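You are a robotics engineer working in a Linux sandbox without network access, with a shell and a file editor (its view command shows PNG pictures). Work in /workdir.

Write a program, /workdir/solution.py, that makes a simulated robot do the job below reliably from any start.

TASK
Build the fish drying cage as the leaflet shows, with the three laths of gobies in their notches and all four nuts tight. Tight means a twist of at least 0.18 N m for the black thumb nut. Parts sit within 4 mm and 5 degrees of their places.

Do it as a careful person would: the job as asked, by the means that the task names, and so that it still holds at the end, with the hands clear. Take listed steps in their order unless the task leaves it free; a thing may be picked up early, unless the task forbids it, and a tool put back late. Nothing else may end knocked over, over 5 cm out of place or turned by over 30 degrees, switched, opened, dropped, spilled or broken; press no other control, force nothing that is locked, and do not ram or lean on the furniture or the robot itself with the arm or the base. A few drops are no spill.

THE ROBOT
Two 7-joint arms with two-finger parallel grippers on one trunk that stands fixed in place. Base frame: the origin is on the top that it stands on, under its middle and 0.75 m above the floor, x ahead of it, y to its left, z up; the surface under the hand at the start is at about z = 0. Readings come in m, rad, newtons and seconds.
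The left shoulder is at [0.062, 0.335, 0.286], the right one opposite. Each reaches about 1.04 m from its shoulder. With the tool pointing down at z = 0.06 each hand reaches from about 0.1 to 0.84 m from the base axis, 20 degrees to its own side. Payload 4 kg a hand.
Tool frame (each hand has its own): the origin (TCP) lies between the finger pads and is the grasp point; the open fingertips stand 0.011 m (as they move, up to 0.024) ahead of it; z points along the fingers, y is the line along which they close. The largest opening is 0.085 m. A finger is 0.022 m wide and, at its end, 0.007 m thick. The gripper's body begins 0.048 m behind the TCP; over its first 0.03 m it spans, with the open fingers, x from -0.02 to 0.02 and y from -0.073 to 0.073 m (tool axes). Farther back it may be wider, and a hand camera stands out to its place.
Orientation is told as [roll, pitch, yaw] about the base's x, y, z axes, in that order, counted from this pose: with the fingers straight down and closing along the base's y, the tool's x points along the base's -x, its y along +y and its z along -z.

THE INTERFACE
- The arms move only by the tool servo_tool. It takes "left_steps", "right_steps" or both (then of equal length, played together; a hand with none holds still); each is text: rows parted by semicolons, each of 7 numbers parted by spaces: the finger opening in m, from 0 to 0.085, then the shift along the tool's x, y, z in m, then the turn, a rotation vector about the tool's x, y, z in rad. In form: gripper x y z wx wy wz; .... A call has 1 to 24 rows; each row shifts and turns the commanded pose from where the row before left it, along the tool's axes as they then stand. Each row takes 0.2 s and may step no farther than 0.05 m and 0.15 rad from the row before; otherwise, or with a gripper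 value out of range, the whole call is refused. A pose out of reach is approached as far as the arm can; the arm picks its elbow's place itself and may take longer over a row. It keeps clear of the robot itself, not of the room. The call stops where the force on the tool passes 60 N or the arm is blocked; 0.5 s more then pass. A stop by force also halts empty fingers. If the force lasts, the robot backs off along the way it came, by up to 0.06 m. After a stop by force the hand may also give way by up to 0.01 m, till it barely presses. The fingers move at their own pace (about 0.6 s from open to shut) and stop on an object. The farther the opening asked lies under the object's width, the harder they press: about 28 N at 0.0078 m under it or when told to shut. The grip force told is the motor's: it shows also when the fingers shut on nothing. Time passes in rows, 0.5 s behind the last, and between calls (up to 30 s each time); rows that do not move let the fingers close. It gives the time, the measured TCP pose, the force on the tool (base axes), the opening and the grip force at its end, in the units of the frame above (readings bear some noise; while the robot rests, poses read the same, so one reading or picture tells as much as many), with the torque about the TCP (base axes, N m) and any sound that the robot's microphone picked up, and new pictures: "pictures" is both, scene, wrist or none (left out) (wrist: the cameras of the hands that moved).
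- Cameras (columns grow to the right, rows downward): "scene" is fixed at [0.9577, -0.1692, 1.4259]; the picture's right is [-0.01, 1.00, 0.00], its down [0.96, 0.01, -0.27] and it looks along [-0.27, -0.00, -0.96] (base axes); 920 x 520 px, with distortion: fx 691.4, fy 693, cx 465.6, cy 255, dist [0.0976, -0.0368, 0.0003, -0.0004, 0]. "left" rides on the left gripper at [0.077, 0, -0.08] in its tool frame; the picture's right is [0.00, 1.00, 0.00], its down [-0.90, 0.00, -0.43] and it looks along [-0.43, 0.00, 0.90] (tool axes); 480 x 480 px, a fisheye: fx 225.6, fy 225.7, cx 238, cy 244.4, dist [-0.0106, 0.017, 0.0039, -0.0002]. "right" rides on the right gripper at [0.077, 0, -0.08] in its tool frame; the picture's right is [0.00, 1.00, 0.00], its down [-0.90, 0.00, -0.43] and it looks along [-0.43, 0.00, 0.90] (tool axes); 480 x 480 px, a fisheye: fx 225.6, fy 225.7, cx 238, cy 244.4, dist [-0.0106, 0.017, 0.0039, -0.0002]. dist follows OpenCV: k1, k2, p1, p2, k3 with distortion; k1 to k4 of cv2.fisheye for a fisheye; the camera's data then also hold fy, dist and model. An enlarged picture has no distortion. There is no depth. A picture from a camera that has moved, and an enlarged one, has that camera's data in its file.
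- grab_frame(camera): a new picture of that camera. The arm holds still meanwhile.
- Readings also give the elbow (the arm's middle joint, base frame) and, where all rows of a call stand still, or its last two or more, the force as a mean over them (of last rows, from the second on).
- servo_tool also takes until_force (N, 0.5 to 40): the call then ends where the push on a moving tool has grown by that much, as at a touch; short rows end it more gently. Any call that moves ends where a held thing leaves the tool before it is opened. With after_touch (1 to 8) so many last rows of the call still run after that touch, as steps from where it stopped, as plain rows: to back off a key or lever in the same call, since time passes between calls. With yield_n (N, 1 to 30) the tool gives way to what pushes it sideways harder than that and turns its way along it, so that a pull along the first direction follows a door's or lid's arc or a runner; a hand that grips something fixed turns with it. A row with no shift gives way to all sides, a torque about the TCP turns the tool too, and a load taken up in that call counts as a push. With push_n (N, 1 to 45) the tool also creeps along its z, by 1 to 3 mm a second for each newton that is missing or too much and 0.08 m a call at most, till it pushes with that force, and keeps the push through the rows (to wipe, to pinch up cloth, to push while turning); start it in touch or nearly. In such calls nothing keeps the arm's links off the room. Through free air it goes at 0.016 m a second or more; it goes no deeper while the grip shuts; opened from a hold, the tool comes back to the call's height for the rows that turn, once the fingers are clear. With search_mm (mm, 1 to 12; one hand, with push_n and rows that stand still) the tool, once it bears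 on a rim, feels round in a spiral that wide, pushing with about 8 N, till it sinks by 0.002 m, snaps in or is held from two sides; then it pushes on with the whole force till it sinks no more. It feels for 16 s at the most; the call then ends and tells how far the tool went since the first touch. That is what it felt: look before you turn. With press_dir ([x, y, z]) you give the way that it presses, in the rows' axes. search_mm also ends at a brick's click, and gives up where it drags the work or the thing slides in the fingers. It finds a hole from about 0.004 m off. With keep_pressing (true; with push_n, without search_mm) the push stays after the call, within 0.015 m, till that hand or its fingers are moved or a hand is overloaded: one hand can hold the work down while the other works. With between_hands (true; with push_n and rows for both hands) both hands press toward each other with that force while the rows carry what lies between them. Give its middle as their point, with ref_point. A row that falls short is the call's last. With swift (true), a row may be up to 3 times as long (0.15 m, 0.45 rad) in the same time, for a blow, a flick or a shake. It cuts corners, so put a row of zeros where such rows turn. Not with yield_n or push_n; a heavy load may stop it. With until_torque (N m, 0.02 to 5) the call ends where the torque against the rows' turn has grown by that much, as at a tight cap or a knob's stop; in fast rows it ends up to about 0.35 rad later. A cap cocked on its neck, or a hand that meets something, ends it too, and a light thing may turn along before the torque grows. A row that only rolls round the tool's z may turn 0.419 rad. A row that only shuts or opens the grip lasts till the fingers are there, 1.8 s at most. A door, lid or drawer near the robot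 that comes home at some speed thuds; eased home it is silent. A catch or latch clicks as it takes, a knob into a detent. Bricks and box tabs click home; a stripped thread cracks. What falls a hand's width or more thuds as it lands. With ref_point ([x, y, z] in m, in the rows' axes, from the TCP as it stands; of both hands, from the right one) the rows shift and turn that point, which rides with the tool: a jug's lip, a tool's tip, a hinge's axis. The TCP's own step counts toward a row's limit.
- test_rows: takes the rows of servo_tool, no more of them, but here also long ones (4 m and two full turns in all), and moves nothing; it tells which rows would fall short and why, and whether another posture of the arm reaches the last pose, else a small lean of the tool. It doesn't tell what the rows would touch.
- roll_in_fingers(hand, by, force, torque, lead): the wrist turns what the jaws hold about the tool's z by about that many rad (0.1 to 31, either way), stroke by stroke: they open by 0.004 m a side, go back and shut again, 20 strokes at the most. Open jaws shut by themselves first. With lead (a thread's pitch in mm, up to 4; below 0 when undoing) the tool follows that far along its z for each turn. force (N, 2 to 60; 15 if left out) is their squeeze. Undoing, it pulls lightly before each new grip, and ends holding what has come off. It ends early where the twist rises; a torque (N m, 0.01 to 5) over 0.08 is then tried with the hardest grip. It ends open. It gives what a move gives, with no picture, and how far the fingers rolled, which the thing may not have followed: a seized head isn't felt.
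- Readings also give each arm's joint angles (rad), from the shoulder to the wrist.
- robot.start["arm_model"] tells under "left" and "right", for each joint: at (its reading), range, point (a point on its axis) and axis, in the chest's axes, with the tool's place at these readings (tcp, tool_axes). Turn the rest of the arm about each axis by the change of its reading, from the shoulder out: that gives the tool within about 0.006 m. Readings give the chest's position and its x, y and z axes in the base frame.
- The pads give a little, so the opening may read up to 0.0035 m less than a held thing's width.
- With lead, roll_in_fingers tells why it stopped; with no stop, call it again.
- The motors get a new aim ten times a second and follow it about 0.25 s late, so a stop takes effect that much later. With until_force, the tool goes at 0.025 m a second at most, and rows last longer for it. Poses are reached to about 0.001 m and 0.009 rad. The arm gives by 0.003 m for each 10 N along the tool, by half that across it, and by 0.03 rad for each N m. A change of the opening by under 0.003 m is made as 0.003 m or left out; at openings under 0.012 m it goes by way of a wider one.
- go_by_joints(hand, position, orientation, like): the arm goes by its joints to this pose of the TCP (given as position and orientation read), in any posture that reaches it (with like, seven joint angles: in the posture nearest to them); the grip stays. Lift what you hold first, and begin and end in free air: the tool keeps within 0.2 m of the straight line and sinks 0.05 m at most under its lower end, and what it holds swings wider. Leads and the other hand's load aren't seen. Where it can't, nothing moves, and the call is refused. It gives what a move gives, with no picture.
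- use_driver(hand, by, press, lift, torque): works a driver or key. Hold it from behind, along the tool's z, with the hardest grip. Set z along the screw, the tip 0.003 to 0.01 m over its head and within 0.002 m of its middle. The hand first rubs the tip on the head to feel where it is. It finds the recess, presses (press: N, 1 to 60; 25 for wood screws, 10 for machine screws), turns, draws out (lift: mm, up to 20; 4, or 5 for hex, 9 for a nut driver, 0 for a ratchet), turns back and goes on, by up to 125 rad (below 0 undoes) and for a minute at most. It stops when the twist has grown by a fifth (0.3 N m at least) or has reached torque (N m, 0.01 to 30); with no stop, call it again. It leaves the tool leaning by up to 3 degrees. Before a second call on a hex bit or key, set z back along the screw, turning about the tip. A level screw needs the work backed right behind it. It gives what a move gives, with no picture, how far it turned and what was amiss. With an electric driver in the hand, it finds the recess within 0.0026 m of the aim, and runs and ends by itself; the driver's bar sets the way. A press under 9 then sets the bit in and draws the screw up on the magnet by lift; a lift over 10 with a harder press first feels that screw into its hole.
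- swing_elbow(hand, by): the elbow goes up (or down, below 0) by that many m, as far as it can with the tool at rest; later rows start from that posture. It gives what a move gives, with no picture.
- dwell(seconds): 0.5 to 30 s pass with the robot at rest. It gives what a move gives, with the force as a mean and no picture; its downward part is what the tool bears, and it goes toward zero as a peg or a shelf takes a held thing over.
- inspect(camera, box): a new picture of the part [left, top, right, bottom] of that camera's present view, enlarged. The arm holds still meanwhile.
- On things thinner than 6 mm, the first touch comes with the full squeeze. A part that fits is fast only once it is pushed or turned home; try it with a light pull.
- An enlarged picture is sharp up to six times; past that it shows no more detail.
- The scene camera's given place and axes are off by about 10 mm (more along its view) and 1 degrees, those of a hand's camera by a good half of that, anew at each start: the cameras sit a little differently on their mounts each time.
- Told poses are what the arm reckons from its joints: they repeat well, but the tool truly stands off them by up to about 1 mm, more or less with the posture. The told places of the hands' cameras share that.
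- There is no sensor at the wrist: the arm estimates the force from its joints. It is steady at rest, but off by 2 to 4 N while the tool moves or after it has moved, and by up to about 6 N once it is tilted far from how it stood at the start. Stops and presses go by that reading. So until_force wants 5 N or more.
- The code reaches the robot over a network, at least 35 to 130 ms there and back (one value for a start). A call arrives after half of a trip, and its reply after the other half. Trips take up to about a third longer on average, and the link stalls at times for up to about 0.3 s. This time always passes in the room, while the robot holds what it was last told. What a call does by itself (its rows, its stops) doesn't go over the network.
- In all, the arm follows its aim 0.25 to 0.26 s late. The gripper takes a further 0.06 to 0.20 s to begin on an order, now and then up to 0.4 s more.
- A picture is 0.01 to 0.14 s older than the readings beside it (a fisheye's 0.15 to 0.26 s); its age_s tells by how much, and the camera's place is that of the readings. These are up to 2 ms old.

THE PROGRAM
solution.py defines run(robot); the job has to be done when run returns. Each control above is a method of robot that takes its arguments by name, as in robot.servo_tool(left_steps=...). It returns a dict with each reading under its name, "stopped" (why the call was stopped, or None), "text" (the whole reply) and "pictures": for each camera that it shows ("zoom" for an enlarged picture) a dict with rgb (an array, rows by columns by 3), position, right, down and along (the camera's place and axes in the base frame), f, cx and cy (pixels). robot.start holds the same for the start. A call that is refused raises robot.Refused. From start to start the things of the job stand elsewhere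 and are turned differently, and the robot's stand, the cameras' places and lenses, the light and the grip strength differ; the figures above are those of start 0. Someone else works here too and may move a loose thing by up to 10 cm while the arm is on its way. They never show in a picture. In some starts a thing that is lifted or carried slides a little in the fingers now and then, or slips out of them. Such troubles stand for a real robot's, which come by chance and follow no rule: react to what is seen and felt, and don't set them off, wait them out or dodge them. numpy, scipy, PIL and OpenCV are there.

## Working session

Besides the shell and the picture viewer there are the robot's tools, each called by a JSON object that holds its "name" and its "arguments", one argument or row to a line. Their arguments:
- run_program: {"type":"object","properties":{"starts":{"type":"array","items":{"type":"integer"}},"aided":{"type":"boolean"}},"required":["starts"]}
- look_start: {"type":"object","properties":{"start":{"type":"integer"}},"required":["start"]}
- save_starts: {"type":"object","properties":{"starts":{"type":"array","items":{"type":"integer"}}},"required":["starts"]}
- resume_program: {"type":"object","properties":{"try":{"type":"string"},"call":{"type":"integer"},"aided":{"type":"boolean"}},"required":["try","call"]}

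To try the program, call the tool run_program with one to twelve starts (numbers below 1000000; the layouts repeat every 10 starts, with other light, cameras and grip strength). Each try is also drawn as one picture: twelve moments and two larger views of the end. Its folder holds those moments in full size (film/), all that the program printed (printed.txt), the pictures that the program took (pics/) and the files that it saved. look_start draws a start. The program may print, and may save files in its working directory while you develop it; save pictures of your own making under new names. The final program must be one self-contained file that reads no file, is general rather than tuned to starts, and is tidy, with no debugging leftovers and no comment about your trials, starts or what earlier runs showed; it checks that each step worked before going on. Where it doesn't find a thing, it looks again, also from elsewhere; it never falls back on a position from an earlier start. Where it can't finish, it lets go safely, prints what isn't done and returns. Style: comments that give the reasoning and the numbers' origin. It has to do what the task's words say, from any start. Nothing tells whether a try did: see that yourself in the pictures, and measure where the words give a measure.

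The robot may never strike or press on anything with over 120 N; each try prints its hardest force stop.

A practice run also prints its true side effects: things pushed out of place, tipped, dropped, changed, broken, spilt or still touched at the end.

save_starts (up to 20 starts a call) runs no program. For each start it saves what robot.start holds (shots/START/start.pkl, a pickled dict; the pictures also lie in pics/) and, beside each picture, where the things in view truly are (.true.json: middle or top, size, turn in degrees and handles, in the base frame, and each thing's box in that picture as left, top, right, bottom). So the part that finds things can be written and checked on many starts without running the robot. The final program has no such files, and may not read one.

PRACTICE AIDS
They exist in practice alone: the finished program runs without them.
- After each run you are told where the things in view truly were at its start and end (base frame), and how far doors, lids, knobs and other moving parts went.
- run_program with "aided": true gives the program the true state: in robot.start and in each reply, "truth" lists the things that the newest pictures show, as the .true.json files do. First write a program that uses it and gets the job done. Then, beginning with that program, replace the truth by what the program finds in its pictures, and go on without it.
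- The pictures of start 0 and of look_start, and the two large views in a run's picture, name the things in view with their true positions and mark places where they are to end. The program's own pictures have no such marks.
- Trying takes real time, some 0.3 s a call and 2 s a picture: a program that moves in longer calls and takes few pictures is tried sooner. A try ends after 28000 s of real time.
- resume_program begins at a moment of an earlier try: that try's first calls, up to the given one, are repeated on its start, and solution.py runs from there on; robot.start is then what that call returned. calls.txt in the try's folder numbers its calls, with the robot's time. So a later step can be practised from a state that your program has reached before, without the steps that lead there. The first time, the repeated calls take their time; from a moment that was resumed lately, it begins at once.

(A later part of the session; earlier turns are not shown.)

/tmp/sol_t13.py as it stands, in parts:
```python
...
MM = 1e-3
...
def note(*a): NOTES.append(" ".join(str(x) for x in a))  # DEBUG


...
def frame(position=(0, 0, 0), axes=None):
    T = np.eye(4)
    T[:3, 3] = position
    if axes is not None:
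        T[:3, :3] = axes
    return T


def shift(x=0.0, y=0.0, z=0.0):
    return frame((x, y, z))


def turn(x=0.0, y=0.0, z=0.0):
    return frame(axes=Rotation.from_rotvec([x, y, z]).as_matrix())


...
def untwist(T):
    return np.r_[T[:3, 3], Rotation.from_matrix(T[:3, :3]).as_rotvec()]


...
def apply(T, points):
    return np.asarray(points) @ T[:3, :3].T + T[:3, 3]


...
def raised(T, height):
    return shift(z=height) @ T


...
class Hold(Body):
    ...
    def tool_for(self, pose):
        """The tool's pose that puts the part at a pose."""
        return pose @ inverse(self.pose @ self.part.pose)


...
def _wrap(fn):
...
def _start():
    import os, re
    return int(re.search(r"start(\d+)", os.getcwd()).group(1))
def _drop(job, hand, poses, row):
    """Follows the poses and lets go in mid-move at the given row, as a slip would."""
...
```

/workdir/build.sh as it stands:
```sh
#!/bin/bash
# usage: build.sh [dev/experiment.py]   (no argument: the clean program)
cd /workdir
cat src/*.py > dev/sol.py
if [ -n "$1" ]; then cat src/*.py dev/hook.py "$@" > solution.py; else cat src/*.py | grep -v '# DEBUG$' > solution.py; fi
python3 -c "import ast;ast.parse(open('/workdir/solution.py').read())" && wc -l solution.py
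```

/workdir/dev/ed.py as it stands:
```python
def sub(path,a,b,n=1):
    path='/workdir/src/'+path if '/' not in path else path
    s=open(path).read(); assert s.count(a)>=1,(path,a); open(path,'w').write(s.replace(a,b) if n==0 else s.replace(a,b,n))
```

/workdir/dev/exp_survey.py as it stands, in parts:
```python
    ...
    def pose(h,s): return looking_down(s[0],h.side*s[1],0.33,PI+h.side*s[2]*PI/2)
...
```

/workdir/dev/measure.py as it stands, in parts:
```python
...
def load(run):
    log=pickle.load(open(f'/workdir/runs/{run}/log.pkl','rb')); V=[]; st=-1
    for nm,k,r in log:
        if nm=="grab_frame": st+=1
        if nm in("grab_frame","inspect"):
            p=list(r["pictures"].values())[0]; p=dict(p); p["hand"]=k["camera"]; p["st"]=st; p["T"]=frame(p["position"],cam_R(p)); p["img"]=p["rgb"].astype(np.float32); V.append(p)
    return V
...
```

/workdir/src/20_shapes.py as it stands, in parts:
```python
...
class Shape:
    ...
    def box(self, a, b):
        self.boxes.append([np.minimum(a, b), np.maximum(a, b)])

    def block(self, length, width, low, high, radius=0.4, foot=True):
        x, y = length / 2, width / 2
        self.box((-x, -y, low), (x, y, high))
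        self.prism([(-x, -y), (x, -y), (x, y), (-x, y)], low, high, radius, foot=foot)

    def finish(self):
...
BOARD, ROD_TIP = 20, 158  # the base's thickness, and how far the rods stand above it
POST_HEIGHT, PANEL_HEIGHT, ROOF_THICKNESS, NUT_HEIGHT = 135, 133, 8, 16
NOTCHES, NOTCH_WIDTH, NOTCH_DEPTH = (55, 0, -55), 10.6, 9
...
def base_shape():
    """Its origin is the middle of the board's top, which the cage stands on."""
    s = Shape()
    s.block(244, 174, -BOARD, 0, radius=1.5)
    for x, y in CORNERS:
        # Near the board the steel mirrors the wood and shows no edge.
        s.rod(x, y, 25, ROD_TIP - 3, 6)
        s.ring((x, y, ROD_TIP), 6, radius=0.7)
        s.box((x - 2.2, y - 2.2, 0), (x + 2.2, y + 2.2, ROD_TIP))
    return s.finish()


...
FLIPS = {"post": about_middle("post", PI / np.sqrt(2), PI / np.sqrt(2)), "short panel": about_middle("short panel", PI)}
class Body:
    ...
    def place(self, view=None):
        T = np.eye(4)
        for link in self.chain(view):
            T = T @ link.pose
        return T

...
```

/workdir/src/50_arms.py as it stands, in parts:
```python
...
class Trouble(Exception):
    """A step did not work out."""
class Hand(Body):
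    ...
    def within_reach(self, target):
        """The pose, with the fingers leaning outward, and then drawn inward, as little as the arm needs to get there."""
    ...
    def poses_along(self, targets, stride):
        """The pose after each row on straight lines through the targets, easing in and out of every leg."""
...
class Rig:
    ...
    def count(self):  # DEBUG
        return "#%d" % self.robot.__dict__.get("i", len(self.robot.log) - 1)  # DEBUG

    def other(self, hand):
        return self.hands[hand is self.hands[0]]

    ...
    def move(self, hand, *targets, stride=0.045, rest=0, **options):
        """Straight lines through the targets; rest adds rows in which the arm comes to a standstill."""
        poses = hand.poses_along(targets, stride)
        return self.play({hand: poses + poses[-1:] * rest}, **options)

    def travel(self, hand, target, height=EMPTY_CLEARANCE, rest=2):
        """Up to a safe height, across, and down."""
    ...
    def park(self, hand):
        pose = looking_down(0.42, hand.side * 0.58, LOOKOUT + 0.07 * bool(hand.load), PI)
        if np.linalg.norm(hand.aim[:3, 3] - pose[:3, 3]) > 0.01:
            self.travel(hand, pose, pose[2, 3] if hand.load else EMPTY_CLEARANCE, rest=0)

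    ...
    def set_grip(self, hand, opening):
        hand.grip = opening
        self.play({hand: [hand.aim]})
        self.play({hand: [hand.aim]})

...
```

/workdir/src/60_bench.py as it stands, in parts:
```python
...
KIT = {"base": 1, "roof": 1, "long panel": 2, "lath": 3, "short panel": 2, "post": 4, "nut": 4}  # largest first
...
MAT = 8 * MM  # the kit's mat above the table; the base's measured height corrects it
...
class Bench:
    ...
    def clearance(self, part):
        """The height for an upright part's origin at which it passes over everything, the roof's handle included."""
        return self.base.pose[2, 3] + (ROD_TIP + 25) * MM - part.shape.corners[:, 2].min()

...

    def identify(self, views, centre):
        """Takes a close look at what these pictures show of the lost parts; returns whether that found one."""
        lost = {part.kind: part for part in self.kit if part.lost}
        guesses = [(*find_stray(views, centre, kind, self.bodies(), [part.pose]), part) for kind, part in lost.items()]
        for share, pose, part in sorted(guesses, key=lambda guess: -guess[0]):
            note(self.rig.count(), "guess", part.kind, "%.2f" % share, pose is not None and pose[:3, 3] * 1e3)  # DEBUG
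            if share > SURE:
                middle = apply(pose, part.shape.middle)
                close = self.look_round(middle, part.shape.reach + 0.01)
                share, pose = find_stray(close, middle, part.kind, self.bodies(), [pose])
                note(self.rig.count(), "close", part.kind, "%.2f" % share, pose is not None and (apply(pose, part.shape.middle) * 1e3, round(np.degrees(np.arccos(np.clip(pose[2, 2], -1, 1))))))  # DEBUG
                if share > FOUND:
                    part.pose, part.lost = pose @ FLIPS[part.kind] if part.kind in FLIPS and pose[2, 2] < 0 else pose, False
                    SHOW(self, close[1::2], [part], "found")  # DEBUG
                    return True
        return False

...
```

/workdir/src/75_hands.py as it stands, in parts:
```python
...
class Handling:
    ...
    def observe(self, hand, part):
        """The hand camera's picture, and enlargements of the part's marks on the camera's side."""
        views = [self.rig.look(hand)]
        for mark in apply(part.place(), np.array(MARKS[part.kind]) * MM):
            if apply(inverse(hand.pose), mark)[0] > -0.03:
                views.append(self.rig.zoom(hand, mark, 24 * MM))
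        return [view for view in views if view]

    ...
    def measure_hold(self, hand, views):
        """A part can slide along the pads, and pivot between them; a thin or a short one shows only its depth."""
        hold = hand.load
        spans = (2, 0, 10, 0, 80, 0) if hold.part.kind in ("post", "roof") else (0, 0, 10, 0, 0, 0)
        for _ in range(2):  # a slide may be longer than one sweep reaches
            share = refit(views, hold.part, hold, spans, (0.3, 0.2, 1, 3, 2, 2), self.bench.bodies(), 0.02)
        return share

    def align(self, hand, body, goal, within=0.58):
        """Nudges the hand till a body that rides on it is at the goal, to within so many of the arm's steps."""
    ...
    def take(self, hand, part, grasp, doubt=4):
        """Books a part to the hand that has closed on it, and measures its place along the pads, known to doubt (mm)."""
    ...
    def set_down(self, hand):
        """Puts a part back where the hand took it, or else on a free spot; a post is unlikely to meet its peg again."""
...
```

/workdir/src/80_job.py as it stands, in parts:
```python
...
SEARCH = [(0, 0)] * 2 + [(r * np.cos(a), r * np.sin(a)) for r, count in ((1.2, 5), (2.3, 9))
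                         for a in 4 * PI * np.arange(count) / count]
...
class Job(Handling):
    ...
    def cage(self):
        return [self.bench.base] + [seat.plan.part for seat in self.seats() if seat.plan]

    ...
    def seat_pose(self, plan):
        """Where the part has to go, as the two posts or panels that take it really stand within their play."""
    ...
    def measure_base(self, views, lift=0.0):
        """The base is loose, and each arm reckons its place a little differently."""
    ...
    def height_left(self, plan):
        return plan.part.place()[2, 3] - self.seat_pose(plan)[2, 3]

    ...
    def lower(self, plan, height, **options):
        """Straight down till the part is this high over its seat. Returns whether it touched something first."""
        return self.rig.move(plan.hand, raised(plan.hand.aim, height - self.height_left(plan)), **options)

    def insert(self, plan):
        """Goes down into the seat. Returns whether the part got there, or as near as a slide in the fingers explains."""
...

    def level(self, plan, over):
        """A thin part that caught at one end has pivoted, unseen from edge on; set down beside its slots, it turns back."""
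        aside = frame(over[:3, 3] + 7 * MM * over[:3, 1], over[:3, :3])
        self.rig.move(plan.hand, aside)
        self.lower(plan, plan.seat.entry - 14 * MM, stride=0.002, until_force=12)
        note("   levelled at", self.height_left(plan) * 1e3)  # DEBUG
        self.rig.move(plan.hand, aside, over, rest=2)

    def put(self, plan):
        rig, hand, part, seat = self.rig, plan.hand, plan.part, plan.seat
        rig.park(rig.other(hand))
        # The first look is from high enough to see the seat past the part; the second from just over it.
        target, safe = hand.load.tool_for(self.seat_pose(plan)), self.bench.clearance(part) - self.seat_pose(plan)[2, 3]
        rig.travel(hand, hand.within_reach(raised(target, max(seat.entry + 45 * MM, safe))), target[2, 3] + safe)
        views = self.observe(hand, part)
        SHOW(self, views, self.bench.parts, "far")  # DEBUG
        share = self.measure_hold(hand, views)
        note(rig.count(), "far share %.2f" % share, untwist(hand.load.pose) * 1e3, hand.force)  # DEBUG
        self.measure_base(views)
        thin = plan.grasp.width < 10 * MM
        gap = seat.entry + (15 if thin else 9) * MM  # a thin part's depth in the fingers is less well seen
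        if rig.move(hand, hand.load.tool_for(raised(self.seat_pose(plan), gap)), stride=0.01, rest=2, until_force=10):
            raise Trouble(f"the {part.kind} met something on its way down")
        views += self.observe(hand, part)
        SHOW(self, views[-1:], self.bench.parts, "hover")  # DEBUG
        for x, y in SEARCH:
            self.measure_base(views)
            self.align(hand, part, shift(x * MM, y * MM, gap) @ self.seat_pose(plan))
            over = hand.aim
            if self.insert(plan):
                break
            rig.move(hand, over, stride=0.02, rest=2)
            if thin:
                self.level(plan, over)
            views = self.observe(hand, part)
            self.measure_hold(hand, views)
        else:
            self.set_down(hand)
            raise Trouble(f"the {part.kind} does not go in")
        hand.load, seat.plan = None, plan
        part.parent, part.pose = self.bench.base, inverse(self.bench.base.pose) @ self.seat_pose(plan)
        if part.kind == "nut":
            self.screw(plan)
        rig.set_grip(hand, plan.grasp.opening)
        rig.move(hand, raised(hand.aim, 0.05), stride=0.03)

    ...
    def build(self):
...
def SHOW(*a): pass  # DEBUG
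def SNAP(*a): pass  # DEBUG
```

```bash
cd /workdir/dev; python3 - <<'E'
from ed import sub
s=open('/workdir/src/80_job.py').read()
a=s.index('    def level(self, plan, over):'); b=s.index('        hand.load, seat.plan = None, plan')
s=s[:a]+'''    def level(self, plan, over):
        """A lath that caught at one end has pivoted, unseen from edge on; set down beside its notches, it turns back."""
        aside = frame(over[:3, 3] + 12 * MM * over[:3, 1], over[:3, :3])
        self.rig.move(plan.hand, aside)
        self.lower(plan, plan.seat.entry - 14 * MM, stride=0.002, until_force=12)
        note("   levelled at", self.height_left(plan) * 1e3)  # DEBUG
        self.rig.move(plan.hand, aside, over, rest=2)

    def carry_over(self, hand, pose, height):
        """Brings the part in a hand over a pose, at least this high and clear of the cage."""
        target, safe = hand.load.tool_for(pose), self.bench.clearance(hand.load.part) - pose[2, 3]
        self.rig.travel(hand, hand.within_reach(raised(target, max(height, safe))), target[2, 3] + safe)

    def take_afresh(self, plan):
        """How a panel has shifted in the fingers can't be seen from edge on. So it is stood across the base's
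        tray, which levels it, and the loosened fingers slide down to their first hold."""
        rig, hand, panel, grasp = self.rig, plan.hand, plan.part, plan.grasp
        aslant = 0.44 * (panel.kind == "long panel")  # that keeps its ends 12 mm from the short panels
        spot = self.bench.base.pose @ frame((0, 0, TRAY[2] * MM), (plan.seat.nominal @ plan.variant @ turn(z=aslant))[:3, :3])
        self.carry_over(hand, spot, 0)
        if rig.move(hand, hand.load.tool_for(raised(spot, 0.035)), stride=0.005, until_force=10):
            raise Trouble(f"the {panel.kind} met something over the tray")
        rig.move(hand, hand.load.tool_for(raised(spot, -0.012)), stride=0.002, until_force=10)
        note(rig.count(), "   stood at", (panel.place()[2, 3] - spot[2, 3]) * 1e3)  # DEBUG
        home, hand.load = hand.load.home, None
        panel.parent, panel.pose = None, spot
        rig.set_grip(hand, 13 * MM)  # any narrower opening is reached by way of a wider one
        rig.move(hand, spot @ grasp.pose, stride=0.005, rest=2)
        rig.set_grip(hand, 0)
        self.take(hand, panel, grasp, doubt=12)
        hand.load.home = home

    def hover(self, plan, gap):
        """Brings the part this high over its seat. Returns the pictures taken on the way, or None if it met something."""
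        hand, part = plan.hand, plan.part
        # The first look is from high enough to see the seat past the part; the second from just over it.
        self.carry_over(hand, self.seat_pose(plan), plan.seat.entry + 45 * MM)
        views = self.observe(hand, part)
        SHOW(self, views, self.bench.parts, "far")  # DEBUG
        share = self.measure_hold(hand, views)
        note(self.rig.count(), "far share %.2f" % share, untwist(hand.load.pose) * 1e3, hand.force)  # DEBUG
        self.measure_base(views)
        if self.rig.move(hand, hand.load.tool_for(raised(self.seat_pose(plan), gap)), stride=0.01, rest=2, until_force=10):
            return None
        views += self.observe(hand, part)
        SHOW(self, views[-1:], self.bench.parts, "hover")  # DEBUG
        return views

    def put(self, plan):
        rig, hand, part, seat = self.rig, plan.hand, plan.part, plan.seat
        rig.park(rig.other(hand))
        gap = seat.entry + (15 if plan.grasp.width < 10 * MM else 9) * MM  # a thin part's depth in the fingers is less well seen
        views = self.hover(plan, gap)
        for x, y in SEARCH:
            if views:
                self.measure_base(views)
                self.align(hand, part, shift(x * MM, y * MM, gap) @ self.seat_pose(plan))
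                over = hand.aim
                if self.insert(plan):
                    break
                rig.move(hand, over, stride=0.02, rest=2)
            if "panel" in part.kind:
                self.take_afresh(plan)
                views = self.hover(plan, gap)
            elif views:
                if part.kind == "lath":
                    self.level(plan, over)
                views = self.observe(hand, part)
                self.measure_hold(hand, views)
            else:
                raise Trouble(f"the {part.kind} met something on its way down")
        else:
            self.set_down(hand)
            raise Trouble(f"the {part.kind} does not go in")
'''+s[b:]
open('/workdir/src/80_job.py','w').write(s)
sub('20_shapes.py','''POST_HEIGHT, PANEL_HEIGHT''','''TRAY = 144, 88, 10  # the drip tray in the middle of the base: length, width and the height of its rim
POST_HEIGHT, PANEL_HEIGHT''')
E
cat /tmp/t13_0.txt | wc -l; paste /tmp/t13_0.txt /tmp/t13_1.txt; cat exp_drop.py
```

```text
17
0 post 0.92 2.5 -1.0	0 post 0.92 1.2 -0.6
1 post 0.95 2.2 -0.6	1 post 0.94 1.3 -0.5
2 short_panel 0.86 1.8 0.2	2 short_panel 0.86 0.7 0.5
3 post 0.89 1.3 0.6	3 post 0.90 0.2 -0.2
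4 post 0.90 2.1 0.8	4 post 0.90 0.6 0.2
5 nut 0.63 347.7 0.9	5 nut 0.56 306.9 -11.4
6 lath 0.89 1.3 0.2	6 lath 0.90 1.6 -0.5
7 short_panel 0.84 1.2 0.8	7 short_panel 0.83 1.1 0.9
8 long_panel 0.84 1.4 0.7	8 long_panel 0.83 1.3 0.9
9 post 0.92 1.0 -0.6	9 post 0.92 1.1 -0.9
10 post 0.92 0.9 -0.4	10 post 0.91 0.9 -0.7
11 long_panel 0.93 0.9 -0.1	11 long_panel 0.93 0.4 0.0
12 short_panel 0.91 0.9 0.3	12 short_panel 0.90 1.0 0.8
13 lath 0.95 1.7 -0.9	13 lath 0.95 1.5 -1.1
14 post 0.51 19.7 19.5	14 post 0.0 -1 0
15 post 0.92 0.7 0.4	15 post 0.93 1.1 -0.1
16 lath 0.89 1.0 -0.3	16 lath 0.90 1.0 -0.7
def _exp(robot):
    n = _start(); rng = np.random.default_rng(n)
    job = Job(robot); rig, bench = job.rig, job.bench
    bench.survey(); SNAP(job)
    kinds = ["post", "nut", "lath", "short panel", "long panel", "nut"]
    used = []
    def fetch(kind):
        parts = [p for p in bench.of_kind(kind) if p not in used]
        if kind == "post": parts = sorted(parts, key=lambda p: p.pose[1, 3] * (1 if n % 4 < 2 else -1))[:1]
        plan = job.planner.direct(parts, [job.seats(kind)[rng.integers(len(job.seats(kind)))]])
        used.append(plan.part); job.pick(plan.hand, plan.part, plan.grasp); return plan
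    def relay():
        try:
            plan = fetch(kinds[n % 6]); a, b = plan.hand, rig.other(plan.hand); home = a.load.home
            for g in sorted(all_grasps(plan.part.kind), key=lambda g: g.cost):
                if meeting(a, plan.grasp, b, g) is not None and meeting(b, g, a, plan.grasp) is not None: break
            note("RELAY", plan.part.kind, untwist(g.pose) * (1e3, 1e3, 1e3, 57.3, 57.3, 57.3), g.width)
            job.hand_over(a, b, g); job.hand_over(b, a, plan.grasp)
            note("RELAY DONE"); print("relay ok", plan.part.kind)
            a.load.home = home; job.set_down(a); plan.part.lost = False; used.remove(plan.part)
        except Trouble as t:
            print("relay", t); note("RELAY FAILED", t)
            job.rise()
            for h in rig.hands:
                if h.load: job.set_down(h)
    order = (["relay", "post", "post"] if n % 6 == 0 else ["post", "post", "relay"]) + list(rng.permutation(["nut", "lath", "short panel", "long panel"])) + (["roof"] if n % 2 else [])
    for kind in order:
        if kind == 'relay':
            try: relay()
            except AttributeError: print('relay no plan')
            continue
        try:
            plan = fetch(str(kind)); hand, part = plan.hand, plan.part
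            seat = bench.base.pose @ plan.seat.nominal @ plan.variant; target = hand.load.tool_for(seat)
            height = target[2, 3] - seat[2, 3] + bench.clearance(part); end = hand.within_reach(raised(target, plan.seat.entry + 45 * MM))
            poses = hand.poses_along([hand.within_reach(raised(T, max(height - T[2, 3], 0))) for T in (hand.aim, end)] + [end], 0.045)
            _drop(job, hand, poses[:22], int(rng.integers(1, 11)))
            job.rise(); SNAP(job)
            centre = apply(part.pose, part.shape.middle); centre[2] = 0.03
            bench.look_round(centre, 0.12, 0.28, 0.16); note("LOOKED", rig.count())
            for h in rig.hands: rig.park(h)
            rig.call("grab_frame", camera="scene")
        except Trouble as t:
            print(kind, t); note("FAILED", kind, t); job.rise()
        except AttributeError as t:
            print(kind, "no plan")
    # out of reach: where is the commanded pose afterwards?
    h = rig.hands[0]; rig.travel(h, looking_down(0.7, 0.4, 0.35, PI)); 
    try: rig.move(h, looking_down(1.1, 0.4, 0.35, PI), rest=2)
    except Trouble as t: note("far:", t)
    note("far", h.pose[:3, 3], h.aim[:3, 3], robot.log[-1][2]["text"][:300])
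    rig.move(h, shift(-0.2) @ h.aim, rest=3); note("back", h.pose[:3, 3] * 1e3, h.aim[:3, 3] * 1e3)
run = _wrap(_exp)
```

```bash
cd /workdir/dev; python3 - <<'E'
from ed import sub
sub('60_bench.py','''                    part.pose, part.lost = pose @ FLIPS[part.kind] if part.kind in FLIPS and pose[2, 2] < 0 else pose, False
''','''                    part.pose, part.lost = pose @ FLIPS[part.kind] if part.kind in FLIPS and pose[2, 2] < 0 else pose, False
                    self.settle(part)
''')
sub('60_bench.py','''    def identify(self, views, centre):''','''    def settle(self, part):
        """Heights are seen to about 3 mm only; a part that comes so near the table, the mat or a board rests on it."""
        levels = self.mat + np.array([-MAT / MM, 0, ROOF_THICKNESS, BOARD, BOARD + POST_HEIGHT + ROOF_THICKNESS]) * MM
        gap = min(apply(part.pose, part.shape.points)[:, 2].min() - levels, key=abs)
        if abs(gap) < 3 * MM and part.kind != "lath":  # a lath rests on its fish
            part.pose = raised(part.pose, -gap)

    def identify(self, views, centre):''')
sub('20_shapes.py','''    s.block(244, 174, -BOARD, 0, radius=1.5)
''','''    s.block(244, 174, -BOARD, 0, radius=1.5)
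    x, y = TRAY[0] / 2, TRAY[1] / 2
    for way in (1, -1):
        s.box((-x, way * (y - 4), 0), (x, way * y, TRAY[2]))
        s.box((way * (x - 4), -y, 0), (way * x, y, TRAY[2]))
''')
E
cat > exp_slip.py <<'E'
def _exp(robot):
    n = _start(); rng = np.random.default_rng(n)
    job = Job(robot); rig, bench = job.rig, job.bench
    todo = {str(k): int(rng.integers(KIT[str(k)] if k != "nut" else 2)) for k in KINDS(n, rng)}; note("TODO", todo); seen = {}
    carry, insert = job.carry_over, job.insert
    def carry_over(hand, pose, height):
        part = hand.load.part
        order = seen.setdefault(part.kind, [])
        if part not in order: order.append(part)
        if todo.get(part.kind) == order.index(part):
            del todo[part.kind]
            target, safe = hand.load.tool_for(pose), bench.clearance(part) - pose[2, 3]
            end = hand.within_reach(raised(target, max(height, safe)))
            poses = hand.poses_along([hand.within_reach(raised(T, max(target[2, 3] + safe - T[2, 3], 0))) for T in (hand.aim, end)] + [end], 0.045)[:22]
            _drop(job, hand, poses, int(rng.integers(1, len(poses))))
            raise Trouble(f"forced drop of the {part.kind}")
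        carry(hand, pose, height)
    job.carry_over = carry_over
    afresh = {"short panel", "long panel"} if AFRESH else set()
    def insert2(plan):
        if plan.part.kind in afresh:
            afresh.remove(plan.part.kind); note("FORCED MISS"); return False
        return insert(plan)
    job.insert = insert2
    def screw(plan): plan.tight = True
    job.screw = screw
    nxt = job.next_task
    def next_task():
        t = nxt()
        if t and (t[0] == job.tighten or t[0] == job.fill and t[1][0].kind == "nut" and ("nut" not in todo and not any(p.strayed for p in bench.kit if p.kind == "nut" and p not in job.cage()))): return None
        return t
    job.next_task = next_task
    job.build(); SNAP(job); job.finish()
AFRESH = True
def KINDS(n, rng): return [["post", "lath", "nut"], ["short panel", "roof", "nut"], ["long panel", "nut"], ["post", "long panel"], ["short panel", "lath"], ["lath", "roof"]][n % 6]
run = _wrap(_exp)
E
cd ..; ./build.sh dev/exp_slip.py; paste /tmp/t13_0.txt /tmp/t13_1.txt | tail -n +18
```

```text
2335 solution.py
17 short_panel 0.89 1.4 1.1	17 short_panel 0.88 1.5 1.2
18 long_panel 0.93 0.5 0.1	18 long_panel 0.91 0.5 -0.3
	19 post 0.90 1.0 -0.9
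```

```bash
pkill -f t13.py; cd /workdir; grep -c . solution.py
```

```text
1990
```

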